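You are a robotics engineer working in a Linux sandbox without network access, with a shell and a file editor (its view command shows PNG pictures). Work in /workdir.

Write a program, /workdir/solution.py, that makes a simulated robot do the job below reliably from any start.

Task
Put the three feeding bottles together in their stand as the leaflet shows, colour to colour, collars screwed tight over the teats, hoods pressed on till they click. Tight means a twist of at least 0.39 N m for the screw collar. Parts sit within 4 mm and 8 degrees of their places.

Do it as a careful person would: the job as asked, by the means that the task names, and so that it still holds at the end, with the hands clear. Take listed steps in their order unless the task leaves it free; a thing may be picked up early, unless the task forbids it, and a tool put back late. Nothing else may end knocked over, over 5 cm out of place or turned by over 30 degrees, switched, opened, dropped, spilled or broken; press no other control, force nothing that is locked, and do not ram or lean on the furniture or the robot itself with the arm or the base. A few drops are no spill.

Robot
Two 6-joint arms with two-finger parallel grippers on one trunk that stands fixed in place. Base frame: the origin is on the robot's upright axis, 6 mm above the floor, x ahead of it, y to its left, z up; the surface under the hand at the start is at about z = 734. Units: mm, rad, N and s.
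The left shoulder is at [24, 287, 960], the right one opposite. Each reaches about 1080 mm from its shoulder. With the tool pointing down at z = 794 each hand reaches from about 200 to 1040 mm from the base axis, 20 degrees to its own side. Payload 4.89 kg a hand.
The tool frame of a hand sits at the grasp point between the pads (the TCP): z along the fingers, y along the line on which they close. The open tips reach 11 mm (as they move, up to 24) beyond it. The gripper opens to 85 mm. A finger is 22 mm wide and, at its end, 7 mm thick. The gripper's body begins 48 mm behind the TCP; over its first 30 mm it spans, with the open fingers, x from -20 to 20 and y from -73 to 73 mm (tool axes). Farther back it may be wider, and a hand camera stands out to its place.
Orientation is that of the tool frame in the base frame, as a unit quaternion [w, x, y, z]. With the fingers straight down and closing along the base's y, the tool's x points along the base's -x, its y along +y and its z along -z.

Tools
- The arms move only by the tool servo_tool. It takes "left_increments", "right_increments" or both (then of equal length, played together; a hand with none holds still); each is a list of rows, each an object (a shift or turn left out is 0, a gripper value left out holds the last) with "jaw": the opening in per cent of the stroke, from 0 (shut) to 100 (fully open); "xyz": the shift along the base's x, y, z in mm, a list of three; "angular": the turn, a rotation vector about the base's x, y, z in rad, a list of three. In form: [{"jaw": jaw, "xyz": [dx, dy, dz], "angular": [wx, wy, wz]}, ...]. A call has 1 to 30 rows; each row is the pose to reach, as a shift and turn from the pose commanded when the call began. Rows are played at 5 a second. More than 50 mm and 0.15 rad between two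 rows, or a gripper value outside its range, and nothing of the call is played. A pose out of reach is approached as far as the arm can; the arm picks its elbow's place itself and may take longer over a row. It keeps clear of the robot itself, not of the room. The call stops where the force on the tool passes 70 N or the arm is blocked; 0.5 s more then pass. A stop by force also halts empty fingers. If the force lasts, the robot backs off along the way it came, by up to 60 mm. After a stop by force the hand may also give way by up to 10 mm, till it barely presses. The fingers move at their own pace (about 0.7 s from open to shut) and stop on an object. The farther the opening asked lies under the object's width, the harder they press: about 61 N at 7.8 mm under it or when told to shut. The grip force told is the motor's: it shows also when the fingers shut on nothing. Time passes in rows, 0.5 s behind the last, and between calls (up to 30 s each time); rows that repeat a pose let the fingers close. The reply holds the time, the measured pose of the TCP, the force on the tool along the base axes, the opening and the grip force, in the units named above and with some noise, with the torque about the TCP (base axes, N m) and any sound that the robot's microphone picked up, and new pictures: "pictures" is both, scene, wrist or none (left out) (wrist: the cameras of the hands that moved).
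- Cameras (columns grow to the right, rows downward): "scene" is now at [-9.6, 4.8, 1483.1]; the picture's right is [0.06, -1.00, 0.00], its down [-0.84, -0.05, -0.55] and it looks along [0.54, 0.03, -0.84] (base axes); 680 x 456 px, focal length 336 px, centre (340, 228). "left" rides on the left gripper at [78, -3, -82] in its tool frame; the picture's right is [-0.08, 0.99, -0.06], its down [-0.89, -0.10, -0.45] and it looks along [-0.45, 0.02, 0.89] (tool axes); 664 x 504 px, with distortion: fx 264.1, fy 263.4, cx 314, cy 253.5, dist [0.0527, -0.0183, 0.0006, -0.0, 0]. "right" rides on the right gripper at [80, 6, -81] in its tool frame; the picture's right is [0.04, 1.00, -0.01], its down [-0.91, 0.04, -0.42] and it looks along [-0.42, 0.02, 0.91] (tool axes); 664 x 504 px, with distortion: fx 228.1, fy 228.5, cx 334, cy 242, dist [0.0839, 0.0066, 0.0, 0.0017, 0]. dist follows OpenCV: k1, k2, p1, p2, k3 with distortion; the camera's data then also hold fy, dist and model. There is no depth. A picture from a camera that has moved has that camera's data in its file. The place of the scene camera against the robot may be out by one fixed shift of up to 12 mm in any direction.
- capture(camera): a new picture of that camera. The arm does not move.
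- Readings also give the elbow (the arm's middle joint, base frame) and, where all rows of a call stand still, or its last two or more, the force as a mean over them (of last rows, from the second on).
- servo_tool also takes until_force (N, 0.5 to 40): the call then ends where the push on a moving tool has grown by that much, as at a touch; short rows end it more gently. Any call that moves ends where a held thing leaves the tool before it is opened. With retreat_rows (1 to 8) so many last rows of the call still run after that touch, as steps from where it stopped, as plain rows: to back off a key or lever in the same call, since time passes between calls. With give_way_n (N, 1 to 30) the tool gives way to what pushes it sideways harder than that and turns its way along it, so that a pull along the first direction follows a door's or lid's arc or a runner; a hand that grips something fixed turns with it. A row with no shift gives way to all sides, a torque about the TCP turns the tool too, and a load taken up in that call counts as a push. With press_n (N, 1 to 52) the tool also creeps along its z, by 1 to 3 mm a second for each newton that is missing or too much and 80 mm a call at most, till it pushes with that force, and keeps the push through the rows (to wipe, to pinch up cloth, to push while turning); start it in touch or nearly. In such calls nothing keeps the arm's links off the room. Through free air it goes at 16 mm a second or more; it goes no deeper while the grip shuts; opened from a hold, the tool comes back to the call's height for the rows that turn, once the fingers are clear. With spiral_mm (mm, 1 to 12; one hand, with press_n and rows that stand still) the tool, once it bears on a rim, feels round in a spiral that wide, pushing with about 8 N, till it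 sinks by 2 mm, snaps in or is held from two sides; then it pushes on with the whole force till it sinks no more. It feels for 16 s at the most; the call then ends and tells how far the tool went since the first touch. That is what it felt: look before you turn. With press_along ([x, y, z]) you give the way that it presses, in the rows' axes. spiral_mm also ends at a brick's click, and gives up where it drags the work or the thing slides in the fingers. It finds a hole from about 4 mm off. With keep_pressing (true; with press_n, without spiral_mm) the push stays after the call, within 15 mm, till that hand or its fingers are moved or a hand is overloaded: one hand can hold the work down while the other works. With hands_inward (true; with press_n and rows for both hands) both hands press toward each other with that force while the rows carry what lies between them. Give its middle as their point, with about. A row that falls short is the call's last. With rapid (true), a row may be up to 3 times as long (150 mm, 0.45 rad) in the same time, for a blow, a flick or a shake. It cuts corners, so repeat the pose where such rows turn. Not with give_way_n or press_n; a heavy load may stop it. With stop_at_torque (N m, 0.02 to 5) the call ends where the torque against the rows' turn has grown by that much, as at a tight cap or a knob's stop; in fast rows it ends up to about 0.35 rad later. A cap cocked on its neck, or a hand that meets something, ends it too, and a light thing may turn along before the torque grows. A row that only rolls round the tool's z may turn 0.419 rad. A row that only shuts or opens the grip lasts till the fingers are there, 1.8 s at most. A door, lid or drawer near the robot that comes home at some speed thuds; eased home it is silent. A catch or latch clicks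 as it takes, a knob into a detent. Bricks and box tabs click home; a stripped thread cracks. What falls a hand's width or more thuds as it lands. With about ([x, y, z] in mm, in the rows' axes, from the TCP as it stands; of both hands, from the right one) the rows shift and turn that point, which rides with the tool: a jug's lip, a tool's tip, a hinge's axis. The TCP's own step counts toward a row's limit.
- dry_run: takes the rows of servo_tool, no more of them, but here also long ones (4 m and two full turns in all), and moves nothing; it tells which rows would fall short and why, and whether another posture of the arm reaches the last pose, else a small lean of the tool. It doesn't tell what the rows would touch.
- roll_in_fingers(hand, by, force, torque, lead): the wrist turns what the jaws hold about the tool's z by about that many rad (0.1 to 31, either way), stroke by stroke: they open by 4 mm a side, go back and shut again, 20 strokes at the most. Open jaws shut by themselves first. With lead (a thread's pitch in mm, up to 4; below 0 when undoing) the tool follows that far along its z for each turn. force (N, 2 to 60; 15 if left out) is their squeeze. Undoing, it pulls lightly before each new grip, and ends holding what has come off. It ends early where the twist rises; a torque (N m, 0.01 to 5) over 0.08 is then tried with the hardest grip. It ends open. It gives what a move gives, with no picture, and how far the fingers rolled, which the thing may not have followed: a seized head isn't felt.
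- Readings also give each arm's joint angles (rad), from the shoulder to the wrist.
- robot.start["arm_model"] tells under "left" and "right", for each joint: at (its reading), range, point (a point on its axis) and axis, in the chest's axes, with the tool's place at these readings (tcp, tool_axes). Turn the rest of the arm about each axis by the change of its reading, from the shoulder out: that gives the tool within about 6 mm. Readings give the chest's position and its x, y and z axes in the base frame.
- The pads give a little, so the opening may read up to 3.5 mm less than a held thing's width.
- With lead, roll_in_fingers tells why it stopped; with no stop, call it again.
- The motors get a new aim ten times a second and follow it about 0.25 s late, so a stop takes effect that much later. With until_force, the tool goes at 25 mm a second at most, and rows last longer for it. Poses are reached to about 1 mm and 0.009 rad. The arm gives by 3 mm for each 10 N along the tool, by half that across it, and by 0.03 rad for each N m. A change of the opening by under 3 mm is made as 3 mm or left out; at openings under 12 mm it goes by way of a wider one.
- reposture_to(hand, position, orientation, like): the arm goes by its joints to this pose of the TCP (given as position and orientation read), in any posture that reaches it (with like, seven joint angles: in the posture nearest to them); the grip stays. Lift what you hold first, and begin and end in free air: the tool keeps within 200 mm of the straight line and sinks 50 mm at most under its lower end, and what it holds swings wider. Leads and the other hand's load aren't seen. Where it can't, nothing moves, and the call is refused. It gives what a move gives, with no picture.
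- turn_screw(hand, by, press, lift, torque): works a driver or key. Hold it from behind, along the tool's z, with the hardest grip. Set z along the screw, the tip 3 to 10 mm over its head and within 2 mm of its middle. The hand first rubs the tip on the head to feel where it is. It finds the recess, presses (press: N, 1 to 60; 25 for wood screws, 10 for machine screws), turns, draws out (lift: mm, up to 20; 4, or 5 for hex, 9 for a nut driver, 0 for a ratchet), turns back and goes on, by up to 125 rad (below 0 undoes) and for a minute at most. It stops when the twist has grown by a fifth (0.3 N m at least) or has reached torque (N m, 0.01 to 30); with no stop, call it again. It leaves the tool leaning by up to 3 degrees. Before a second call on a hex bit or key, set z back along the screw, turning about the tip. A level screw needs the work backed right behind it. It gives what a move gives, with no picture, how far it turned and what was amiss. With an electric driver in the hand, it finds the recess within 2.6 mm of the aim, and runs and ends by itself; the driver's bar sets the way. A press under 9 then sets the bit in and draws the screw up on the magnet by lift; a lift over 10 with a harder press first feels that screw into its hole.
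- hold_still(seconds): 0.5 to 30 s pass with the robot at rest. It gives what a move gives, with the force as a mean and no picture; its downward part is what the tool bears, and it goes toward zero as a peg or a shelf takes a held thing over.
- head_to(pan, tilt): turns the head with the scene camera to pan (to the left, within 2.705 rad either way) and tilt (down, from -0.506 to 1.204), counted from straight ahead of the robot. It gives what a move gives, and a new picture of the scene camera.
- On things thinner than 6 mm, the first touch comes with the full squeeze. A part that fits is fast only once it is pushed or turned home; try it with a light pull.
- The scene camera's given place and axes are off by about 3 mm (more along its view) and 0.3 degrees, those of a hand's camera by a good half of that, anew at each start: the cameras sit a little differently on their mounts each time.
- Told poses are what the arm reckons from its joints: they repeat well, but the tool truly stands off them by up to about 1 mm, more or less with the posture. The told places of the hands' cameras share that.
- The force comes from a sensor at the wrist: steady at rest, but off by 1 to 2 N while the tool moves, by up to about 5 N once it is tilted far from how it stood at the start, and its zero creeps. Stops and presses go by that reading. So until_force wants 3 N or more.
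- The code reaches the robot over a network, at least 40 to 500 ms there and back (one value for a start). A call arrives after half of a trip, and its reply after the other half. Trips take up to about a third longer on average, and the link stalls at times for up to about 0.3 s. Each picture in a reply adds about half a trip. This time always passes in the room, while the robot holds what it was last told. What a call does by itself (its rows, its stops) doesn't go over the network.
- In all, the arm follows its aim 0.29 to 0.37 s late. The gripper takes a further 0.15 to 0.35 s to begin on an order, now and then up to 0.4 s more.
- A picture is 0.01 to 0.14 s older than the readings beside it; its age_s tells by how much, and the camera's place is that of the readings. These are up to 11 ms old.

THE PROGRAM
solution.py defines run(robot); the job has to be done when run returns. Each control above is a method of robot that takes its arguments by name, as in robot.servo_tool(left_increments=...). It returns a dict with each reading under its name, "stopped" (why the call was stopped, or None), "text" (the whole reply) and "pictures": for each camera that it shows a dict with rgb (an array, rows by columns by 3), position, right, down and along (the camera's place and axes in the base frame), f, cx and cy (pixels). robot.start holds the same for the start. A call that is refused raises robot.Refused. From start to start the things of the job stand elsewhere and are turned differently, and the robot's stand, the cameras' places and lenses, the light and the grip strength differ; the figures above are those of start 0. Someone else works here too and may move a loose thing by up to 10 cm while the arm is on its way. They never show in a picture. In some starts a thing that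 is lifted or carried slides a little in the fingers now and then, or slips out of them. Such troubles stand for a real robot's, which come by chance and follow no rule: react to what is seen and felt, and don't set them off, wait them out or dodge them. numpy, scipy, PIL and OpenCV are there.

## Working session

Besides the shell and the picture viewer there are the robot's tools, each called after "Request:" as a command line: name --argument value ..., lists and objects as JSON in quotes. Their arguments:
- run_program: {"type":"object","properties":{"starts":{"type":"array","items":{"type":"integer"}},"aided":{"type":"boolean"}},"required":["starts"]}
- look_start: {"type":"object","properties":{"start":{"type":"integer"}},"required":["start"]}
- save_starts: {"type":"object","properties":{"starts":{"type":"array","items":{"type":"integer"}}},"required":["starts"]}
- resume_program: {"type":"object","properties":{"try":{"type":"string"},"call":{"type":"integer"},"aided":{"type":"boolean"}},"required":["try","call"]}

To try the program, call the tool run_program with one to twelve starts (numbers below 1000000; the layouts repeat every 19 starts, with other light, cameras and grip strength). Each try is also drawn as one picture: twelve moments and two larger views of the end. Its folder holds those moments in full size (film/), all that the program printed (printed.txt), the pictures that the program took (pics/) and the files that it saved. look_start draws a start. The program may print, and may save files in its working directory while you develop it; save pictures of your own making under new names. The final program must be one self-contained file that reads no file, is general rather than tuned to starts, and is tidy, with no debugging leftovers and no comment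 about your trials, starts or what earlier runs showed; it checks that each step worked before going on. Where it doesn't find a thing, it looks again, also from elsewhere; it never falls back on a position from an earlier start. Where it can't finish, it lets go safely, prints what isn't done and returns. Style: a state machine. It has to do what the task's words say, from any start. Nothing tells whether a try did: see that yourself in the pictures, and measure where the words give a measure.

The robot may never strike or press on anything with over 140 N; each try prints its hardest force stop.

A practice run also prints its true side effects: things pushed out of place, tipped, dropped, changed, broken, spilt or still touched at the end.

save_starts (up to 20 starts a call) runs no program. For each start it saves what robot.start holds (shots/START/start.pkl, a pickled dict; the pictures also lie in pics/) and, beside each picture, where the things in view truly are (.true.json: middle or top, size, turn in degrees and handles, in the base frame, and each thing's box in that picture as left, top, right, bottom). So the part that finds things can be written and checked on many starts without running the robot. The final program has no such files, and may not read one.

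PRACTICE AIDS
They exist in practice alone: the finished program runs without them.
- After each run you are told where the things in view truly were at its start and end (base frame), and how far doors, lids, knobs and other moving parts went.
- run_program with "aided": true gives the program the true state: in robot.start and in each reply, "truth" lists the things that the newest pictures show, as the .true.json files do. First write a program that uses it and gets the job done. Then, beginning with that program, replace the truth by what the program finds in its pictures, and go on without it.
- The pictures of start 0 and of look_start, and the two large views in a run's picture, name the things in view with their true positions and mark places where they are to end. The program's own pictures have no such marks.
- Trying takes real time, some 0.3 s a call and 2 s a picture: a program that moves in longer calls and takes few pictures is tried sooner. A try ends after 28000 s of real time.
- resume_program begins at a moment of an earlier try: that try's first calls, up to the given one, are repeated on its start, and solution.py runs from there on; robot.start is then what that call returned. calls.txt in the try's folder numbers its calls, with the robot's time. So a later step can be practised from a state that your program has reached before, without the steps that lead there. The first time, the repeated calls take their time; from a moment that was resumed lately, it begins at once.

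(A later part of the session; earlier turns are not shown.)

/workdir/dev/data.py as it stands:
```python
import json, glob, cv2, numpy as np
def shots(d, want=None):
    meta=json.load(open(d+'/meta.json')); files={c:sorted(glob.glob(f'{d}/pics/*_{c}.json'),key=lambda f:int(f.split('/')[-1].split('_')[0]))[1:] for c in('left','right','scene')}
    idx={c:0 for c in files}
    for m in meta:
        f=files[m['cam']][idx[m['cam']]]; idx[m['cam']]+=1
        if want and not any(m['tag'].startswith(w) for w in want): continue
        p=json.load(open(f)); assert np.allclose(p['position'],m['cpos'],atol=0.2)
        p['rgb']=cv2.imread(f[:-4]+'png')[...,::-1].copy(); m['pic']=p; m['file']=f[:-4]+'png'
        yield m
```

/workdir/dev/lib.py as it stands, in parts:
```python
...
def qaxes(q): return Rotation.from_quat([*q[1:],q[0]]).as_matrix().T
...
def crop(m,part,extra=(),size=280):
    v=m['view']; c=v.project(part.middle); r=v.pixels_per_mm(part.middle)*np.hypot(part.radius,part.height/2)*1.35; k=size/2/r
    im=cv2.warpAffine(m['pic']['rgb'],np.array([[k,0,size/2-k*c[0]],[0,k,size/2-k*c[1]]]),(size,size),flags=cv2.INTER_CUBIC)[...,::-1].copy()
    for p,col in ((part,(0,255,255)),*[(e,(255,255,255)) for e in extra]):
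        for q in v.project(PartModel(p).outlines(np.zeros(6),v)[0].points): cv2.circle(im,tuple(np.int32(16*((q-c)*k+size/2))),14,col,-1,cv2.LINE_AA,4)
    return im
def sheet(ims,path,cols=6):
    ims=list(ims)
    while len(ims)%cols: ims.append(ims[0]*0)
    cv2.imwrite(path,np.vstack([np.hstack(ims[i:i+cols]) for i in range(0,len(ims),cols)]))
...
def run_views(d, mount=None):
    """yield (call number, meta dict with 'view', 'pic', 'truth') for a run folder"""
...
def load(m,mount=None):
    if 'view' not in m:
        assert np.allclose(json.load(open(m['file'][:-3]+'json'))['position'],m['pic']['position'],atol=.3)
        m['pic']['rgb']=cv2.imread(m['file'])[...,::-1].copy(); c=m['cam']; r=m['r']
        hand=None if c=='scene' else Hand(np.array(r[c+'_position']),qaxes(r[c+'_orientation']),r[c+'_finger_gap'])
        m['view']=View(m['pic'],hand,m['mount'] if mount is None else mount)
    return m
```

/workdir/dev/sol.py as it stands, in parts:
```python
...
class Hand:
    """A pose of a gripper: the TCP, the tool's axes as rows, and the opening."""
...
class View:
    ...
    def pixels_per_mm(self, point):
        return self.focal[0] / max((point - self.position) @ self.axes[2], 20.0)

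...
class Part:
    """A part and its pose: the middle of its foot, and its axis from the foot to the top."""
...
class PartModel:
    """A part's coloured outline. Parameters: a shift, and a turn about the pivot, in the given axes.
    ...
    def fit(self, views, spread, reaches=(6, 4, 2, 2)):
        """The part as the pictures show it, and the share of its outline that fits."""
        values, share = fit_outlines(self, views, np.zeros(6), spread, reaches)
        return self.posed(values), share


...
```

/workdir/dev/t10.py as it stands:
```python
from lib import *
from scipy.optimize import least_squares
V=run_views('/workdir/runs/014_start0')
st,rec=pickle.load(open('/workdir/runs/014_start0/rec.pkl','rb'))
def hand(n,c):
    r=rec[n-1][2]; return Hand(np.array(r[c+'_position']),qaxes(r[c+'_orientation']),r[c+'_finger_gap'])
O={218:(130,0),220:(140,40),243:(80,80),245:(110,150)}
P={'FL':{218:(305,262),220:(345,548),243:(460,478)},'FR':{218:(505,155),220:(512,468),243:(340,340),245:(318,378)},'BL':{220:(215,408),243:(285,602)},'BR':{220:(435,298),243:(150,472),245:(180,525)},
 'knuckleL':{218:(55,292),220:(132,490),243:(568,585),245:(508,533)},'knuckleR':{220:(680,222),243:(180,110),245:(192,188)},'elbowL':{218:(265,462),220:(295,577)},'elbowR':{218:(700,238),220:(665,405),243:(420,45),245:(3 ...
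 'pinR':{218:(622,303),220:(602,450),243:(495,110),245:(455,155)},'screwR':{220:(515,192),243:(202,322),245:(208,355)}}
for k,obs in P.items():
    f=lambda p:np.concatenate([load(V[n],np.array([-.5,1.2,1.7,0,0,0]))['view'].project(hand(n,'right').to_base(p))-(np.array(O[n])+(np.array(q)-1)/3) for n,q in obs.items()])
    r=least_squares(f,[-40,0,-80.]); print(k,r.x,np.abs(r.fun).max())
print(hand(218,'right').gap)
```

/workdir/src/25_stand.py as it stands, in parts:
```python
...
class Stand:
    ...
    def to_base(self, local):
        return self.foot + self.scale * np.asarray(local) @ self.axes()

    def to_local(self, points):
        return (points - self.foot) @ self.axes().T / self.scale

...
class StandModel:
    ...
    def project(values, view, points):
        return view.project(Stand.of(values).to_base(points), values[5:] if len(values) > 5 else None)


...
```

View /workdir/runs/014_start0/film/07_631s.png

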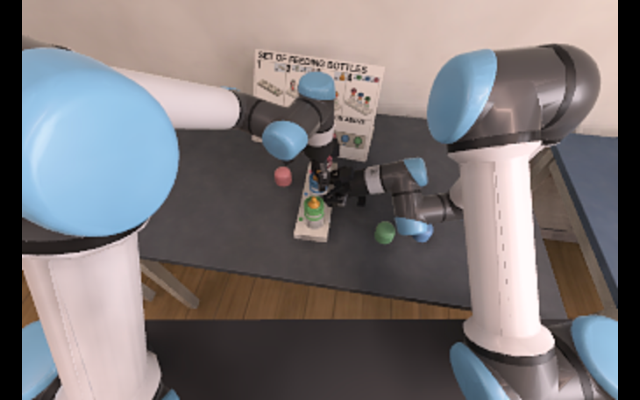

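```bash
cd /workdir && cat >> dev/t10.py <<'EOF'
for n in (224,225,230,231,249,250):
    a,b=hand(n,'left'),hand(n,'right')
    print(n,a.gap,[a.to_local(b.to_base(np.array([-54,y,z]))) for y in(-16,16) for z in (-82,-119)])
EOF
python3 dev/t10.py | tail -6; cat runs/014_start0/printed.txt | head; awk '$1>=262 && $1<=333' runs/014_start0/log.txt | cut -c1-150 | grep -v ' l 11 '
```

```text
224 54.7 [array([ 44.35,  -0.52, -29.78]), array([ 72.24,  10.08, -51.67]), array([ 33.  ,  29.4 , -29.76]), array([ 60.88,  40.  , -51.65])]
225 54.7 [array([  8.96, -43.38, -30.52]), array([ 25.15, -68.46, -52.38]), array([ 35.84, -26.01, -30.53]), array([ 52.03, -51.09, -52.39])]
230 54.7 [array([  8.56, -43.59, -30.32]), array([ 24.32, -69.17, -51.91]), array([ 36.  , -27.13, -29.79]), array([ 51.76, -52.72, -51.38])]
231 68.3 [array([  8.06, -46.17, -31.53]), array([ 22.56, -72.44, -53.17]), array([ 36.11, -30.77, -31.43]), array([ 50.61, -57.04, -53.08])]
249 54.7 [array([ -2.53, -59.25, -20.7 ]), array([  5.2 , -91.57, -36.97]), array([ 28.58, -51.74, -20.84]), array([ 36.31, -84.06, -37.1 ])]
250 54.7 [array([-58.88,  -7.89, -21.26]), array([-89.41, -21.08, -37.48]), array([-46.18, -37.26, -21.28]), array([-76.71, -50.45, -37.49])]
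seat: the green collar is not where it should be
choose: no bottle for the green bottle is in sight and in reach
choose: no bottle for the blue bottle is in sight and in reach
choose: no bottle for the blue bottle is in sight and in reach
Not done: bottle (blue), bottle (green), teat (blue), teat (green), collar (blue), collar (green), tighten (pink), tighten (blue), tighten (green), hood (pink), hood (blue), hood (green), click (pink), click (blue), click (green)
263 t620    . l 1   [531.3  10.4 851.6] F [-0.2 -0.1  0.1] Tz -0.02 g 68.0 0.1 j7 0.597
264 t623    . l 1 jaw  [531.2   9.9 851.8] F [-0.4 -0.2  3.1] Tz -0.03 g 54.1 59.8 j7 0.599
265 t629    . l 24  {'press_n': 8, 'stop_at_torque': 0.3} [531.4  10.1 851. ] F [-1.7  0.8  8.1] Tz 0.02 g 54.1 59.8 j7 -0.805
266 t631    . l 1 jaw  [531.5  10.2 851.2] F [-0.2  0.1  0.5] Tz -0.02 g 67.7 0.1 j7 -0.805
268 t636    . l 1   [531.9   8.8 850.2] F [-0.3 -0.1  0.3] Tz -0.02 g 67.7 0.1 j7 0.595
269 t638    . l 1 jaw  [531.7   9.4 850.9] F [ 0.  -2.3  0.3] Tz 0.02 g 53.6 59.8 j7 0.593
270 t644    . l 24  {'press_n': 8, 'stop_at_torque': 0.3} [531.7   8.6 849.7] F [-3.4  1.4 12.2] Tz 0.01 g 53.6 59.6 j7 -0.801
271 t646    . l 1 jaw  [531.3   9.  850. ] F [-0.2  0.   0.4] Tz -0.01 g 68.3 0.0 j7 -0.803
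273 t651    . l 1   [531.2   9.7 850.3] F [-0.2  0.2  0.4] Tz -0.03 g 68.3 0.1 j7 0.597
274 t653    . l 1 jaw  [531.2   9.4 850.5] F [ 0.  -0.2  0.5] Tz -0.04 g 54.1 58.7 j7 0.597
275 t659    . l 24  {'press_n': 8, 'stop_at_torque': 0.3} [531.4   9.5 849.4] F [-0.1  2.2  7.5] Tz -0.04 g 54.1 59.5 j7 -0.805
276 t662    . l 1 jaw  [531.5   9.2 849.5] F [-0.2  0.   0.6] Tz -0.03 g 67.7 0.1 j7 -0.801
278 t666    . l 1   [531.2  10.1 849.1] F [0.1 0.2 0.1] Tz -0.04 g 67.7 0.0 j7 0.595
279 t669    . l 1 jaw  [531.2   9.4 849.7] F [ 0.4 -0.5  0.4] Tz -0.02 g 54.4 58.6 j7 0.593
280 t674    . l 24  {'press_n': 8, 'stop_at_torque': 0.3} [531.1   9.2 848.5] F [-1.1 -1.1  5.4] Tz 0.01 g 54.4 58.4 j7 -0.796
281 t677    . l 1 jaw  [531.1   9.1 848.6] F [0.1 0.2 0.6] Tz -0.02 g 68.0 0.0 j7 -0.798
283 t682    . l 1   [531.6   9.9 848.6] F [-0.2  0.1  0.2] Tz -0.02 g 68.0 0.0 j7 0.595
284 t685    . l 1 jaw  [531.5   9.2 849.3] F [-1.2  1.2  1.9] Tz -0.04 g 54.4 59.3 j7 0.6
285 t690    . l 24  {'press_n': 8, 'stop_at_torque': 0.3} [531.3   9.5 848.1] F [-1.9 -3.9  4.4] Tz 0.03 g 54.4 60.3 j7 -0.798
286 t693    . l 1 jaw  [531.4   9.3 848.1] F [-0.3  0.1  0.3] Tz -0.01 g 68.3 0.0 j7 -0.798
288 t697    . l 1   [531.9  10.  847.8] F [-0.2  0.   0.7] Tz -0.02 g 68.3 0.1 j7 0.604
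289 t700    . l 1 jaw  [531.9   9.3 848.3] F [ 0.3 -4.2  0.3] Tz 0.02 g 54.7 60.6 j7 0.604
290 t706    . l 24  {'press_n': 8, 'stop_at_torque': 0.3} [531.3   9.2 847.3] F [-1.4 -0.2  8.5] Tz 0.03 g 54.7 60.6 j7 -0.794
291 t708    . l 1 jaw  [531.3   9.2 847.5] F [-0.5  0.2  0.5] Tz -0.03 g 68.3 0.0 j7 -0.798
293 t713    . l 1   [531.6   9.9 847. ] F [-1.2  0.9  1.9] Tz -0.09 g 68.3 0.0 j7 0.611
294 t715    . l 1 jaw  [531.6   9.6 848.7] F [-0.7 -1.3  3.8] Tz 0.01 g 54.7 59.7 j7 0.613
295 t721    . l 24  {'press_n': 8, 'stop_at_torque': 0.3} [531.4   9.5 847.8] F [-1.2 -1.3  5.9] Tz 0.01 g 54.7 59.7 j7 -0.787
296 t724    . l 1 jaw  [531.3   9.5 847.8] F [-0.2  0.3  0.3] Tz -0.02 g 68.3 0.1 j7 -0.787
298 t728    . l 1   [542.1  11.5 844.3] F [-0.8  0.4  0.5] Tz 0.0 g 68.3 0.1 j7 0.648
299 t730    . l 1 jaw  [542.8  11.6 843.9] F [ 0.  -2.8  0.3] Tz 0.05 g 54.1 59.8 j7 0.665
300 t734    . l 24  {'press_n': 8, 'stop_at_torque': 0.3} [543.    9.  843.6] F [-0.3  1.6  4.3] Tz -0.08 g 54.1 59.2 j7 0.283 stopped in row 8 (left 
301 t735    . l 2   [542.9   9.2 843.7] F [ 0.3 -1.6  0.4] Tz 0.08 g 54.1 59.3 j7 0.283
302 t736    . l 1   [543.    9.  843.6] F [-0.2 -1.1  0.3] Tz 0.28 g 54.1 59.8 j7 0.253
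303 t738    . l 2   [543.    9.  843.6] F [ 0.  -0.2  1.5] Tz 0.1 g 54.1 59.1 j7 0.25
304 t739    . l 1   [543.    8.8 843.7] F [0.5 1.5 0.2] Tz 0.15 g 54.1 59.1 j7 0.22
305 t740    . l 2   [543.    8.8 843.7] F [-0.6 -0.4  2.5] Tz 0.01 g 54.1 59.4 j7 0.216
306 t742    . l 1   [542.8   9.  843.7] F [-0.1 -1.   0.4] Tz 0.29 g 54.1 59.6 j7 0.185
307 t743    . l 2   [542.8   9.1 843.7] F [-1.1  1.4  3.2] Tz -0.1 g 54.1 60.0 j7 0.18
308 t744    . l 1   [542.9   8.7 843.8] F [-1.2 -3.2  0.5] Tz 0.25 g 54.1 59.5 j7 0.148
309 t746    . l 2   [542.8   8.7 843.8] F [-1.1 -1.8  0.2] Tz 0.17 g 54.1 59.4 j7 0.147
310 t747    . l 1   [542.8   8.8 843.7] F [-0.3 -2.8  0.2] Tz 0.27 g 54.1 59.4 j7 0.115
311 t748    . l 2   [542.8   8.9 843.8] F [-0.1 -1.9  0.6] Tz 0.1 g 54.1 60.2 j7 0.112
312 t749    . l 1   [542.4   8.3 843.7] F [-1.1 -2.9 -0.1] Tz 0.26 g 54.1 60.1 j7 0.084
313 t751    . l 2   [542.5   8.2 843.8] F [-1.1 -4.2  0.4] Tz 0.22 g 54.1 59.4 j7 0.08
314 t752    . l 1   [542.4   8.4 843.8] F [-1.2 -5.   0.4] Tz 0.31 g 54.1 59.6 j7 0.047
315 t754    . l 2   [542.3   8.5 843.8] F [-1.2 -1.9 -0.2] Tz 0.04 g 54.1 59.1 j7 0.042
316 t755    . l 1   [542.7   8.3 843.8] F [-2.7 -6.   0.1] Tz 0.33 g 54.1 59.7 j7 0.012
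317 t757    . l 1 jaw  [544.2  11.8 841.8] F [ 1.8  4.7 -2.1] Tz 0.07 g 68.0 0.1 j7 0.007
318 t759    . l 5   [530.5   7.4 849.4] F [0.  0.3 0.1] Tz -0.02 g 68.3 0.0 j7 0.6
319 t760    . l 1   [531.    9.3 847.4] F [-0.1 -0.1  0.7] Tz -0.03 g 68.3 0.2 j7 0.592
320 t762    . l 1 jaw  [531.4  10.6 848.6] F [-1.3  6.4  4.4] Tz -0.06 g 54.1 59.1 j7 0.593
321 t764    . l 24  {'press_n': 8, 'stop_at_torque': 0.3} [531.7  10.9 848.3] F [-0.3  1.1  0. ] Tz -0.51 g 53.6 58.2 j7 0.569 stopped in row 3 (left 
322 t765    . l 2   [531.8  10.9 848.4] F [0.  0.9 0. ] Tz -0.31 g 53.6 58.2 j7 0.571
323 t766    . l 1   [531.9  10.7 848.5] F [ 0.8 -1.7  0.1] Tz 0.39 g 53.6 58.1 j7 0.553
324 t768    . l 2   [531.8  10.7 848.5] F [ 1.  -1.8  0.3] Tz 0.25 g 53.6 58.2 j7 0.55
325 t769    . l 1   [531.7  10.4 848.8] F [2.1 0.4 0. ] Tz 0.56 g 53.6 57.9 j7 0.531
326 t770    . l 2   [532.   10.5 848.7] F [ 1.4 -1.   1. ] Tz 0.59 g 53.6 58.2 j7 0.527
327 t772    . l 1   [531.9  10.4 848.9] F [ 2.6 -1.3  1. ] Tz 1.07 g 53.6 58.1 j7 0.506
328 t773    . l 2   [531.8  10.5 849. ] F [ 2.4 -1.7  0. ] Tz 0.94 g 53.6 57.6 j7 0.501
328 t773 TWIST 0.97
329 t775    . l 1 jaw  [531.5  10.6 848.7] F [-0.3  0.3  0.2] Tz -0.03 g 68.3 0.0 j7 0.478
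330 t776    . l 3   [531.8  10.5 888.7] F [-0.7  0.1  0.1] Tz -0.03 g 68.3 0.1 j7 0.475
331 t780    . l 15   [ 419.3  560.3 1053.6] F [-0.1  0.   0. ] Tz -0.01 g 68.3 0.0 j7 -0.724
332 t782    . r 1 jaw  [530.8   3.1 790.4] F [ 1.4  0.6 -2.5] Tz 0.15 g 68.3 0.0 j7 -0.911
333 t785    . r 8   [530.8   3.  900.8] F [ 1.5  0.  -2.5] Tz 0.14 g 68.3 0.0 j7 -0.911
333 t785 == TIGHTEN tighten green left
```

```bash
cd /workdir && cat > dev/t10.py <<'EOF'
from lib import *
ims=[]
for d in ('014_start0','014_start7'):
  V=run_views('/workdir/runs/'+d)
  st,rec=pickle.load(open(f'/workdir/runs/{d}/rec.pkl','rb'))
  def hand(n,c):
    r=rec[n-1][2]; return Hand(np.array(r[c+'_position']),qaxes(r[c+'_orientation']),r[c+'_finger_gap'])
  for n,m in V.items():
    if m['cam']=='scene': continue
    o='left' if m['cam']=='right' else 'right'
    b=hand(n,o)
    if abs(b.pitch)>0.7:
        print(d,n,o,np.degrees([b.yaw,b.pitch,hand(n,m['cam']).yaw]))
        if b.pitch<0:
            load(m); im=(255*(m['pic']['rgb'][...,::-1]/255.)**0.5).astype(np.uint8).copy()
            c=m['view'].project(b.to_base(np.array([84,0,-98.]))); cv2.circle(im,tuple(np.int32(c)),int(18*m['view'].pixels_per_mm(b.to_base(np.array([84,0,-98.])))),(0,255,255))
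            ims.append(im)
if ims: sheet(ims[:4],'/tmp/a.png',2)
EOF
python3 dev/t10.py
```

```text
014_start0 218 right [101.87  53.87  82.46]
014_start0 220 right [101.87  53.87  82.46]
014_start0 243 right [ 82.    63.85 -34.55]
014_start0 245 right [ 81.96  63.92 -34.55]
014_start0 342 left [-37.83  59.21 144.25]
014_start0 344 left [-37.83  59.21 144.72]
014_start7 219 left [ 73.4  -68.02  75.87]
014_start7 221 left [ 73.46 -68.08  75.87]
014_start7 289 left [ 13.47 -68.09  -0.34]
014_start7 291 left [ 13.47 -68.09   0.12]
014_start7 360 right [-56.44 -68.02 -61.75]
014_start7 362 right [-56.44 -68.02 -61.75]
```

View /tmp/a.png

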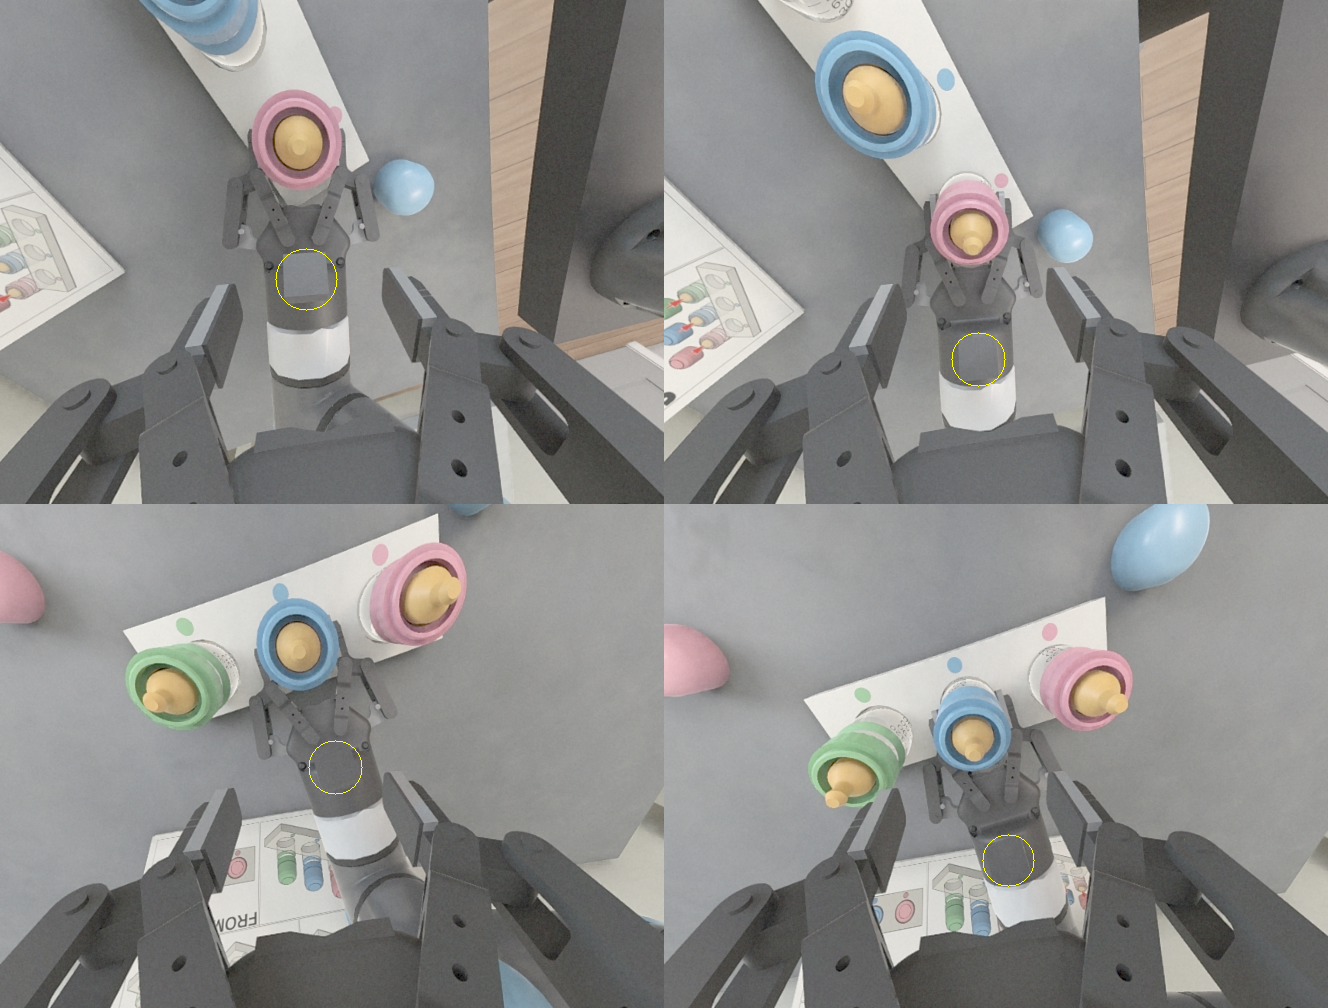

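```bash
cd /workdir && cat > dev/t10.py <<'EOF'
from lib import *
V=run_views('/workdir/runs/014_start0'); ims=[]
mt=np.array([-.5,1.2,1.7,0,0,0])
for n,col,c in ((172,'pink',(623,-4,843)),(190,'blue',(531,10,843)),(208,'green',(441,21,843)),(419,'green',(443,24,837)),(425,'blue',(532,9,837)),(427,'green',(443,24,837)),(245,'blue',(531,10,843)),(245,'green',(441,21,843))):
    m=load(V[n],mt); p=Part('collar',col,1.014,np.array(c,float)-[0,0,11.5]); q,sh=PartModel(p).fit([m['view']],(3,3,0,0,0,0)); print(n,sh,q.foot-p.foot)
    ims.append(crop(m,q,size=380))
sheet(ims,'/tmp/a.png',4)
EOF
python3 dev/t10.py
```

```text
172 0.95 [-0.28  0.09  0.  ]
190 0.58 [ 0.34 -0.39  0.  ]
208 0.53 [ 0.07 -0.4   0.  ]
419 0.41 [-0.36  1.2   0.  ]
425 0.48 [-1.07  0.46  0.  ]
427 0.41 [-0.21  1.12  0.  ]
245 0.6403508771929824 [-0.49 -0.55  0.  ]
245 0.7433628318584071 [-0.23 -0.64  0.  ]
```

View /tmp/a.png

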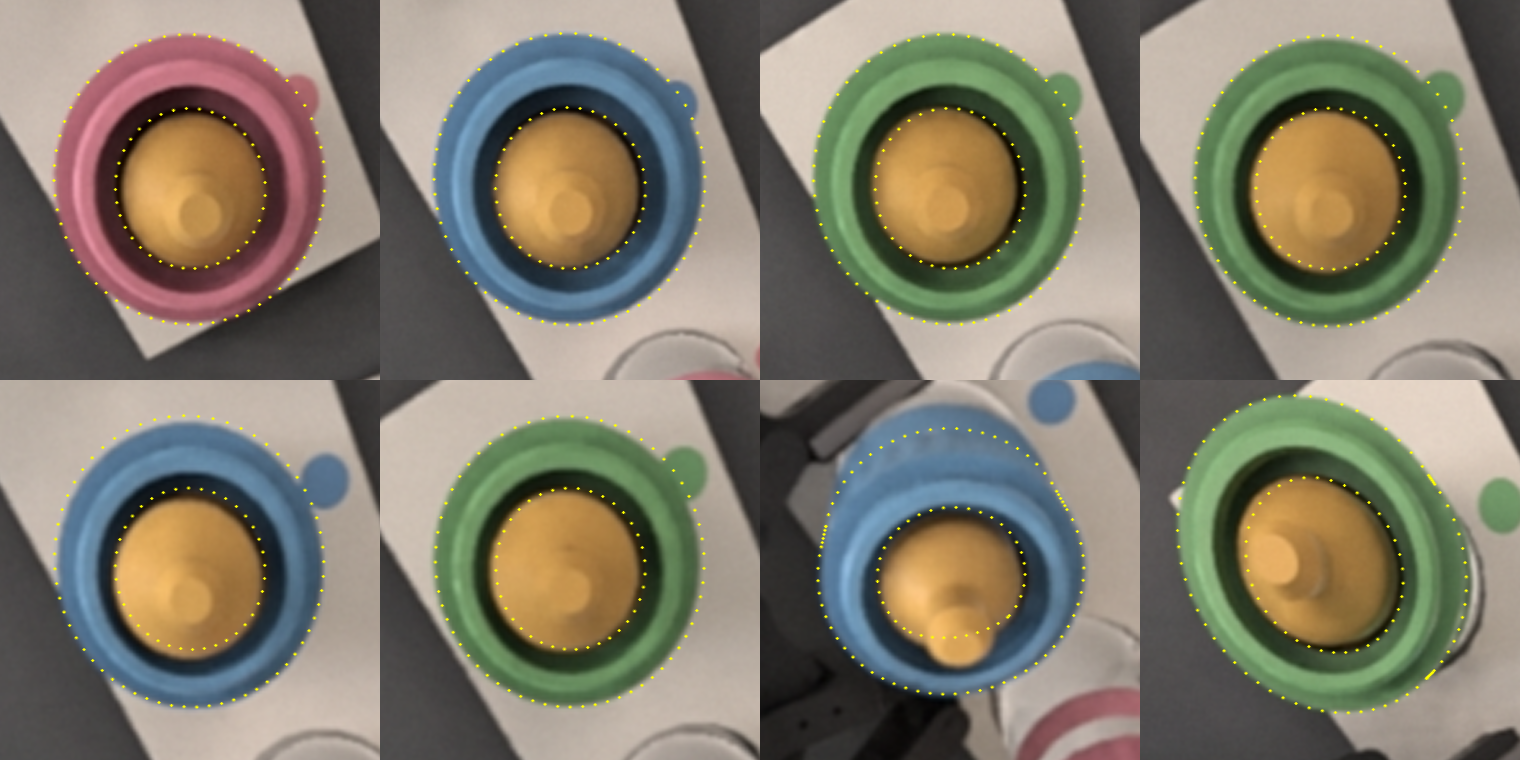

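```bash
cd /workdir && awk '$1==292 || $1==297 || $1==287' runs/014_start0/log.txt | cut -c1-250; awk '$1>=385 && $1<=406' runs/014_start0/log.txt | cut -c1-140; grep -n 'TWIST' -B12 runs/014_start7/log.txt | cut -c1-150; grep 'SEAT hood' -A16 runs/014_start7/log.txt | cut -c1-170 | grep -E 'press|lowered|TOUCH|locate'; grep 'CLICK' -A16 runs/014_start7/log.txt | cut -c1-170; tail -8 runs/014_start7/log.txt | cut -c1-200
```

```text
287 t696    . l 11   [531.6  10.  846.7] F [-2.   1.7  3.4] Tz -0.14 g 68.3 0.1 j7 0.593
292 t711    . l 11   [531.3   9.8 845.9] F [-2.4  2.3  4.9] Tz -0.19 g 68.3 0.0 j7 0.586
297 t727    . l 11   [520.    7.9 848.8] F [-37.8   1.7  13. ] Tz -2.35 g 69.2 3.3 j7 0.534
385 t938    . r 1 jaw  [442.8  25.1 849.6] F [-0.6 -0.6  0.4] Tz 0.01 g 68.3 0.1 j7 -1.183
386 t942    . r 11   [442.5  25.2 846.6] F [ 0.1 -0.1  0.1] Tz 0.0 g 68.3 0.0 j7 -2.594
387 t943    . r 1   [442.8  24.1 849.8] F [-0.3 -0.9 -0.6] Tz -0.01 g 68.3 0.2 j7 -2.588
388 t945    . r 1 jaw  [442.6  24.6 850.1] F [0.  1.9 0.2] Tz -0.03 g 54.1 59.3 j7 -2.588
389 t951    . r 24  {'press_n': 8, 'stop_at_torque': 0.3} [442.8  24.9 849.3] F [-0.1  0.7  3.8] Tz -0.01 g 53.6 58.9 j7 -1.189
390 t953    . r 1 jaw  [442.7  24.8 849.3] F [-0.5 -1.  -0.2] Tz 0.0 g 68.9 0.0 j7 -1.189
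391 t957    . r 11   [443.   24.5 845.7] F [ 0.1 -0.8  0.1] Tz 0.0 g 68.9 0.0 j7 -2.592
392 t958    . r 1   [442.8  24.4 849. ] F [ 0.4 -0.9  0. ] Tz -0.01 g 68.9 0.2 j7 -2.592
393 t960    . r 1 jaw  [442.8  24.6 849.2] F [-0.4 -1.8  1.2] Tz 0.04 g 54.4 59.3 j7 -2.59
394 t966    . r 24  {'press_n': 8, 'stop_at_torque': 0.3} [443.   24.9 848.4] F [-2.5 -1.1  4.8] Tz 0.04 g 54.1 59.2 j7 -1.189
395 t968    . r 1 jaw  [442.9  24.8 848.4] F [ 0.  -0.9  0.1] Tz 0.0 g 68.0 0.0 j7 -1.187
396 t971    . r 11   [442.7  25.1 845.3] F [ 0.6 -1.1  0.3] Tz -0.02 g 68.0 0.2 j7 -2.592
397 t972    . r 1   [442.9  25.1 848.5] F [-0.3 -0.7  0.3] Tz -0.02 g 68.0 0.1 j7 -2.59
398 t975    . r 1 jaw  [442.9  24.8 848.6] F [-0.3 -0.9  1.6] Tz -0.05 g 54.4 60.3 j7 -2.59
399 t981    . r 24  {'press_n': 8, 'stop_at_torque': 0.3} [442.9  24.9 848.1] F [-0.5 -0.3  0.6] Tz -0.27 g 54.4 59.7 j7 -1.555 stopped in r
400 t982    . r 2   [442.9  24.9 848.3] F [ 0.5 -0.8  2.4] Tz -0.55 g 54.4 59.9 j7 -1.555
401 t984    . r 1   [442.8  24.8 848.3] F [-0.2 -1.3  1.3] Tz 0.11 g 54.4 59.9 j7 -1.536
402 t985    . r 2   [442.8  24.8 848.4] F [-0.8 -0.6 -0.2] Tz 0.49 g 54.4 60.0 j7 -1.536
403 t986    . r 1   [442.7  24.7 848.3] F [-1.5 -1.5  1.4] Tz 0.89 g 54.4 59.8 j7 -1.517
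404 t988    . r 2   [442.6  24.7 848.2] F [-1.4 -1.6  3.1] Tz 0.68 g 54.4 59.9 j7 -1.515
404 t988 TWIST 0.70
405 t989    . r 1 jaw  [442.7  24.8 848.1] F [ 0.1 -0.7  0.3] Tz -0.01 g 68.3 0.1 j7 -1.489
406 t991    . r 3   [443.4  24.6 887.8] F [ 0.2 -0.4  0. ] Tz -0.02 g 68.3 0.1 j7 -1.489
362-263 t590    . r 11   [428.  172.7 858.7] F [0.5 0.9 0.9] Tz -0.03 g 70.4 0.1 j7 -1.204
363-264 t591    . r 1   [428.9 172.1 862.3] F [ 0.9  0.6 -0.2] Tz -0.03 g 70.4 0.1 j7 -1.199
364-265 t594    . r 1 jaw  [428.5 172.  862.4] F [ 0.3 -1.4  2.6] Tz -0.07 g 56.8 68.6 j7 -1.199
365-266 t600    . r 24  {'press_n': 8, 'stop_at_torque': 0.3} [428.  172.4 861.6] F [2.1 0.3 5.6] Tz 0.06 g 56.8 69.2 j7 0.197
366-267 t602    . r 1 jaw  [427.9 172.3 861.7] F [0.7 0.1 0.1] Tz -0.05 g 70.8 0.0 j7 0.197
367-268 t605    . r 11   [428.8 172.  858.3] F [1.  0.6 0.1] Tz -0.03 g 70.8 0.0 j7 -1.203
368-269 t606    . r 1   [427.8 171.9 861.4] F [1.2 0.5 0.7] Tz -0.03 g 70.8 0.0 j7 -1.201
369-270 t608    . r 1 jaw  [428.3 172.  861.4] F [ 2.   1.3 -0.2] Tz 0.39 g 57.2 69.7 j7 -1.201
370-271 t610    . r 24  {'press_n': 8, 'stop_at_torque': 0.3} [427.9 172.3 861.3] F [ 0.9 -0.8  0.3] Tz 0.39 g 57.2 69.7 j7 -1.189 stopped in row 2 (r
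371-272 t611    . r 2   [427.9 172.2 861.3] F [1.1 0.2 0. ] Tz 0.52 g 57.2 70.0 j7 -1.189
372-273 t612    . r 1   [428.  172.4 861.2] F [0.3 0.8 0.8] Tz 0.4 g 57.2 69.7 j7 -1.169
373-274 t613    . r 2   [428.  172.4 861.3] F [ 1.5 -1.   0.4] Tz 0.86 g 57.2 69.1 j7 -1.169
374:274 t613 TWIST 0.89
--
439-335 t774    . r 1 jaw  [451.3  83.5 862.4] F [ 0.9 -0.4  1.2] Tz -0.07 g 56.8 68.2 j7 0.007
440-336 t781    . r 24  {'press_n': 8, 'stop_at_torque': 0.3} [451.9  83.4 861.5] F [-1.8 -4.  10.5] Tz -0.05 g 56.8 68.5 j7 1.398
441-337 t784    . r 1 jaw  [451.7  83.2 861.8] F [0.3 0.9 1.1] Tz -0.03 g 70.8 0.1 j7 1.398
442-338 t787    . r 11   [450.8  83.6 857.5] F [ 0.4 -0.1  1. ] Tz -0.03 g 70.8 0.0 j7 0.007
443-339 t788    . r 1   [451.   83.5 862. ] F [0.9 0.6 0.1] Tz -0.02 g 70.8 0.0 j7 0.009
444-340 t790    . r 1 jaw  [451.2  83.3 862.3] F [ 1.6 -0.1  0.5] Tz 0.13 g 57.2 69.8 j7 0.005
445-341 t791    . r 24  {'press_n': 8, 'stop_at_torque': 0.3} [451.1  83.9 862.1] F [0.2 0.2 0.6] Tz -0.02 g 57.2 69.4 j7 0.021 stopped in row 3 (righ
446-342 t792    . r 2   [451.1  83.8 862.2] F [0.  0.  0.8] Tz -0.03 g 57.2 69.3 j7 0.019
447-343 t794    . r 1   [451.   83.9 862.2] F [1.1 1.6 0.8] Tz 0.61 g 57.2 69.2 j7 0.038
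448-344 t795    . r 2   [451.1  83.9 862.3] F [0.8 1.6 0.9] Tz 0.6 g 57.2 69.2 j7 0.04
449-345 t796    . r 1   [450.7  84.2 862. ] F [0.9 1.1 0.5] Tz 1.12 g 57.2 69.2 j7 0.061
450-346 t797    . r 2   [450.8  84.2 862. ] F [0.4 0.7 1.8] Tz 0.95 g 57.2 69.4 j7 0.061
451:346 t797 TWIST 0.97
--
515-406 t962    . l 1 jaw  [475.1  -7.9 863.2] F [-1.9  1.2  2.6] Tz -0.02 g 57.2 69.1 j7 0.194
516-407 t967    . l 24  {'press_n': 8, 'stop_at_torque': 0.3} [475.5  -8.  862.3] F [-5.3  3.5 11.7] Tz -0.01 g 57.2 69.0 j7 -1.206
517-408 t970    . l 1 jaw  [475.4  -7.9 862.5] F [ 0.  -0.1  0.5] Tz -0.06 g 70.8 0.1 j7 -1.203
518-409 t973    . l 11   [475.   -8.2 858.6] F [-0.2  0.5  0.2] Tz -0.06 g 70.8 0.0 j7 0.197
519-410 t974    . l 1   [474.7  -8.  862.6] F [ 0.   0.  -0.6] Tz -0.04 g 70.8 0.0 j7 0.197
520-411 t976    . l 1 jaw  [474.8  -7.7 862.6] F [ 0.2  0.4 -0.1] Tz -0.08 g 57.2 69.9 j7 0.199
521-412 t977    . l 24  {'press_n': 8, 'stop_at_torque': 0.3} [475.4  -7.8 862.3] F [ 0.9  3.5 -0.1] Tz -0.66 g 57.2 69.6 j7 0.166 stopped in row 3 (l
522-413 t978    . l 2   [475.5  -7.7 862.3] F [ 1.  -1.6  0.5] Tz 0.16 g 57.2 69.5 j7 0.171
523-414 t979    . l 1   [475.6  -7.7 862.3] F [1.2 1.1 0. ] Tz 0.08 g 57.2 69.5 j7 0.154
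524-415 t981    . l 2   [475.6  -7.7 862.4] F [ 1.  -0.9  1.5] Tz 0.6 g 57.2 69.5 j7 0.154
525-416 t982    . l 1   [475.7  -7.8 862.4] F [ 0.5 -1.6  1.3] Tz 1.04 g 57.2 69.5 j7 0.136
526-417 t983    . l 2   [475.8  -7.7 862.5] F [ 1.1 -1.9  1.7] Tz 1.03 g 57.2 69.5 j7 0.136
527:417 t983 TWIST 1.07
433 t1020 locate green collar [476.1  -7.9 850.8] tilt 0.0 ERR [ 0.1  0.1 -0.2] truetilt 0 shift [0.4 2.4 0. ] 0.61
437 t1029    . l 11  {'until_force': 4.0} [477.   -8.4 879.9] F [0.6 1.  0. ] Tz -0.04 g 54.8 66.2 j7 0.024 TOUCH
438 t1031    . l 6  {'press_n': 25} [477.7  -8.3 879.1] F [-4.1  1.5 24.4] Tz -0.05 g 54.8 66.4 j7 0.024
438 t1031 lowered True [ 0.7 -0.3  0.9] 
453 t1058 locate pink collar [428.3 172.6 850.8] tilt 0.0 ERR [ 0.3 -0.4 -0.2] truetilt 0 shift [-1.6 -2.4  0. ] 0.9
457 t1067    . l 11  {'until_force': 4.0} [430.  172.5 887.3] F [0.5 0.2 1.4] Tz -0.03 g 54.8 69.6 j7 0.122 TOUCH
458 t1069    . l 6  {'press_n': 25} [431.  172.  885.6] F [-3.8  1.  25.6] Tz -0.06 g 54.8 69.9 j7 0.126
458 t1069 lowered True [ 1.  -0.4 -1. ] 
473 t1096 locate blue collar [452.   83.8 850.8] tilt 0.0 ERR [ 0.  -0.2 -0.2] truetilt 0 shift [-1.   1.4  0. ] 0.61
477 t1104    . l 11  {'until_force': 4.0} [452.9  83.2 886.7] F [-0.3  0.9  1.7] Tz -0.06 g 56.0 68.8 j7 -0.099 TOUCH
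478 t1106    . l 6  {'press_n': 25} [452.7  82.8 885.3] F [-0.9  2.9 25.1] Tz -0.06 g 56.0 68.6 j7 -0.098
478 t1106 lowered True [ 0.3 -0.9 -1. ] 
483 t1113 == CLICK click pink left
484 t1115    . l 1 jaw  [501.3  54.1 967.4] F [-0.1  0.7  0.5] Tz -0.08 g 0.0 56.7 j7 -0.084
485 t1117    . l 4   [481.2 145.8 967.3] F [0.8 0.3 0.4] Tz -0.05 g 0.0 56.4 j7 -0.22
486 t1118    . l 1  {'pictures': 'wrist'} [481.1 145.6 967.2] F [0.  0.3 0.4] Tz -0.05 g 0.0 56.2 j7 -0.218
486 t1118 stand [447.4  81.  743.6] 0.48
486 t1118 locate pink hood [428.2 172.2 883. ] tilt 0.0 ERR [ 0.2 -0.8  1. ] truetilt 0 shift [-2.3 -2.7  0. ] 0.95
487 t1120    . l 3   [428.7 172.4 955.9] F [0.1 0.7 0.2] Tz -0.05 g 0.0 56.6 j7 -0.232
488 t1123    . l 13  {'until_force': 4.0} [427.8 172.1 930.7] F [0.3 0.5 1.1] Tz -0.05 g 0.0 60.4 j7 -0.239 TOUCH
489 t1126    . l 10  {'press_n': 35} [429.2 171.5 929.2] F [-4.3  2.5 35.7] Tz -0.06 g 0.0 60.6 j7 -0.239 heard: snap
490 t1127    . l 1   [428.8 171.8 929.4] F [-0.2  0.7  7.5] Tz -0.07 g 0.0 61.2 j7 -0.239
491 t1128    . l 3   [428.3 171.9 966.4] F [0.8 0.5 0.1] Tz -0.08 g 0.0 56.4 j7 -0.246
491 t1128 == CLICK click blue left
492 t1129    . l 1 jaw  [428.3 171.8 966.3] F [ 0.3  0.2 -0.2] Tz -0.08 g 0.0 57.0 j7 -0.246
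493 t1131    . l 5   [503.   53.1 967.6] F [0.3 0.9 1. ] Tz -0.05 g 0.0 56.3 j7 -0.068
494 t1132    . l 1  {'pictures': 'wrist'} [502.9  53.5 967.8] F [0.7 0.6 0.7] Tz -0.04 g 0.0 56.8 j7 -0.07
494 t1132 stand [448.1  80.8 743.6] 0.5
494 t1132 locate blue hood [452.7  82.9 883. ] tilt 0.0 ERR [ 0.7 -0.1  1. ] truetilt 0 shift [0.1 0.6 0. ] 0.91
495 t1134    . l 3   [452.6  83.2 956.2] F [1.  1.1 0.1] Tz -0.06 g 0.0 56.9 j7 -0.07
496 t1137    . l 13  {'until_force': 4.0} [452.7  82.8 930.9] F [0.1 1.  1.2] Tz -0.05 g 0.0 56.5 j7 -0.08 TOUCH
497 t1140    . l 10  {'press_n': 35} [453.4  82.4 929.2] F [-3.4  3.3 36.1] Tz -0.05 g 0.0 60.5 j7 -0.08 heard: snap
498 t1141    . l 1   [453.   82.7 929.3] F [-0.1  0.  10.1] Tz -0.06 g 0.0 60.9 j7 -0.08
499 t1142    . l 3   [452.1  82.8 965.6] F [-0.2  0.8  0.1] Tz -0.05 g 0.0 56.8 j7 -0.08
499 t1142 == CLICK click green left
500 t1144    . l 1 jaw  [452.2  82.7 965.5] F [-0.4  1.   0.2] Tz -0.04 g 0.0 56.5 j7 -0.08
501 t1145    . l 5   [526.1 -39.9 967.5] F [ 0.   1.1 -0.2] Tz -0.06 g 0.0 56.7 j7 0.056
502 t1146    . l 1  {'pictures': 'wrist'} [526.  -39.5 966.9] F [0.4 0.6 0. ] Tz -0.07 g 0.0 57.1 j7 0.054
502 t1146 stand [448.3  80.7 743.6] 0.46
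502 t1146 locate green hood [477.1  -8.8 883. ] tilt 0.0 ERR [0.1 0.2 1. ] truetilt 0 shift [1.3 1.7 0. ] 0.93
503 t1148    . l 3   [477.   -8.7 956.8] F [0.7 0.7 0.7] Tz -0.06 g 0.0 56.6 j7 0.054
504 t1152    . l 14  {'until_force': 4.0} [478.1  -9.1 930.6] F [0.7 0.9 1.6] Tz -0.04 g 0.0 60.7 j7 0.045 TOUCH
505 t1154    . l 10  {'press_n': 35} [478.7  -9.6 929.6] F [-1.9  2.  36.1] Tz -0.06 g 0.0 61.5 j7 0.045
506 t1157    . l 10  {'press_n': 52} [479.   -9.8 929.1] F [-4.5  4.  52.5] Tz -0.05 g 0.0 60.8 j7 0.045 heard: snap
507 t1158    . l 1   [478.6  -9.5 929.3] F [ 0.3 -0.3 16.6] Tz -0.05 g 0.0 61.1 j7 0.045
508 t1160    . l 3   [477.3  -8.7 962.4] F [ 0.2  0.7 -0.1] Tz -0.06 g 0.0 57.5 j7 0.045
508 t1160 == INSPECT click green left
509 t1162    . l 5   [ 478.1   80.5 1033.6] F [-0.1  0.6  1.1] Tz -0.04 g 0.0 57.2 j7 0.426
510 t1163    . l 1  {'pictures': 'wrist'} [ 478.    80.1 1033.7] F [0.1 0.3 1. ] Tz -0.05 g 0.0 56.7 j7 0.424
511 t1165    . l 5   [487.  159.  962.2] F [-0.2  0.2  1.1] Tz -0.08 g 0.0 56.5 j7 0.003
512 t1166    . l 1  {'pictures': 'wrist'} [487.  158.9 962.3] F [0.1 0.  0.7] Tz -0.06 g 0.0 56.7 j7 0.002
514 t1171 progress blue 6 -> 6 0.91
515 t1173    . l 4   [525.4 -42.2 962.7] F [-0.6 -0.3  0.9] Tz -0.06 g 0.0 56.4 j7 0.002
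516 t1174    . l 1  {'pictures': 'wrist'} [525.3 -42.  962.5] F [ 0.   0.2 -0.1] Tz -0.05 g 0.0 57.1 j7 0.002
516 t1174 progress green 6 -> 6 0.94
516 t1174 == END click green left
517 t1175    . l 1 jaw  [525.3 -42.  962.6] F [-0.2  0.4 -0.2] Tz -0.07 g 14.0 0.0 j7 0.002
518 t1179    . l 16   [ 419.7  559.7 1063.6] F [ 0.8 -0.1  1.3] Tz -0.07 g 14.0 0.0 j7 -0.731
518 t1179 cpu 37 TRUTH [(' stand', [448.0, 81.0, 758.0], 0, [743.0, 773.0]), ('bottle', [429.0, 172.0, 800.0], 0, [750.0, 850.0]), ('x teat', [452.0, 83.0, 868.0], 0, [844.0, 893.0]), ('bottle', [453.
```

```bash
cd /workdir && for r in 005 006 007 008 009 012 013; do echo "== $r"; ls runs/${r}_start0 | tr '\n' ' '; wc -l runs/${r}_start0/printed.txt; done; cut -c1-200 runs/008_start0/printed.txt | tail -70
```

```text
== 005
calls.txt film film.png pics printed.txt solution.py 112 runs/005_start0/printed.txt
== 006
calls.txt film film.png pics printed.txt solution.py 58 runs/006_start0/printed.txt
== 007
calls.txt film film.png pics printed.txt solution.py 33 runs/007_start0/printed.txt
== 008
calls.txt film film.png pics printed.txt solution.py 31 runs/008_start0/printed.txt
== 009
calls.txt film film.png pics printed.txt solution.py 13 runs/009_start0/printed.txt
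== 012
calls.txt film film.png pics printed.txt solution.py 27 runs/012_start0/printed.txt
== 013
calls.txt film film.png pics printed.txt solution.py 6 runs/013_start0/printed.txt
4 up t 145.2 p [533.9, 8.1, 933.9] F [-0.3, -1.0, -0.8] T [0.14, -0.04, 0.0] gap 64.8 0.1 j7 -2.475 []
7 at t 153.2 p [534.7, 15.4, 788.4] F [-1.4, 3.2, 2.4] T [0.18, -0.05, 0.26] gap 75.1 0.0 j7 -1.709 []
8 grip t 155.7 p [534.7, 14.9, 788.6] F [-1.7, 2.9, 2.5] T [0.23, -0.04, 0.25] gap 52.9 59.7 j7 -1.714 []
9 down t 157.9 p [533.6, 8.2, 845.8] F [-0.1, -0.8, 0.4] T [0.13, 0.0, 0.01] gap 64.8 0.0 j7 -2.473 []
10 grip t 160.3 p [533.7, 7.7, 846.1] F [0.1, -3.2, 2.1] T [-0.18, 0.1, 0.02] gap 53.6 59.8 j7 -2.473 []
0 -2.473 846.1 2.2 0.01 0.23 False (295.0, 208.0, [826.0, 849.0])
-0.08 -2.396 846.1 2.7 0.04 0.17 False (292.0, 209.0, [826.0, 849.0])
-0.08 -2.316 846.0 1.6 0.03 0.22 False (287.0, 209.0, [826.0, 849.0])
-0.08 -2.236 846.0 4.7 -0.05 0.29 False (282.0, 209.0, [825.0, 849.0])
-0.08 -2.154 846.1 0.5 0.04 0.15 False (278.0, 208.0, [825.0, 849.0])
-0.08 -2.077 846.0 0.4 -0.04 0.27 False (273.0, 208.0, [825.0, 849.0])
-0.08 -1.997 846.0 0.3 0.04 0.17 False (269.0, 208.0, [825.0, 849.0])
-0.08 -1.913 846.0 0.4 -0.04 0.27 False (264.0, 208.0, [825.0, 849.0])
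-0.08 -1.838 845.9 -0.4 0.02 0.23 False (261.0, 209.0, [825.0, 849.0])
-0.08 -1.754 845.9 0.9 -0.03 0.28 False (256.0, 209.0, [825.0, 849.0])
-0.08 -1.676 845.9 1.0 -0.04 0.23 False (251.0, 209.0, [825.0, 849.0])
-0.08 -1.597 845.8 1.3 -0.03 0.29 False (247.0, 209.0, [825.0, 849.0])
-0.08 -1.517 845.9 0.0 0.0 0.25 False (242.0, 209.0, [825.0, 849.0])
-0.08 -1.442 845.8 0.5 -0.02 0.22 False (238.0, 209.0, [825.0, 849.0])
-0.08 -1.361 845.8 1.2 -0.02 0.26 False (233.0, 209.0, [825.0, 849.0])
-0.08 -1.276 845.9 0.2 0.03 0.19 False (228.0, 209.0, [825.0, 849.0])
-0.08 -1.203 845.9 1.5 -0.04 0.24 False (224.0, 209.0, [825.0, 849.0])
-0.08 -1.121 845.9 -0.6 0.05 0.14 False (219.0, 209.0, [825.0, 849.0])
-0.08 -1.042 845.8 -0.3 0.05 0.18 False (214.0, 209.0, [825.0, 849.0])
-0.08 -0.96 845.8 1.5 -0.04 0.28 False (210.0, 209.0, [825.0, 849.0])
-0.08 -0.878 845.8 1.5 -0.02 0.24 False (205.0, 209.0, [825.0, 849.0])
-0.08 -0.798 845.7 0.2 0.12 0.1 False (200.0, 208.0, [825.0, 849.0])
-0.08 -0.719 845.8 -0.1 0.34 -0.1 False (196.0, 208.0, [825.0, 849.0])
-0.08 -0.649 845.7 -0.3 0.55 -0.32 False (193.0, 208.0, [825.0, 849.0])
-0.08 -0.583 845.9 0.8 0.86 -0.62 False (190.0, 208.0, [825.0, 849.0])
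taken
```

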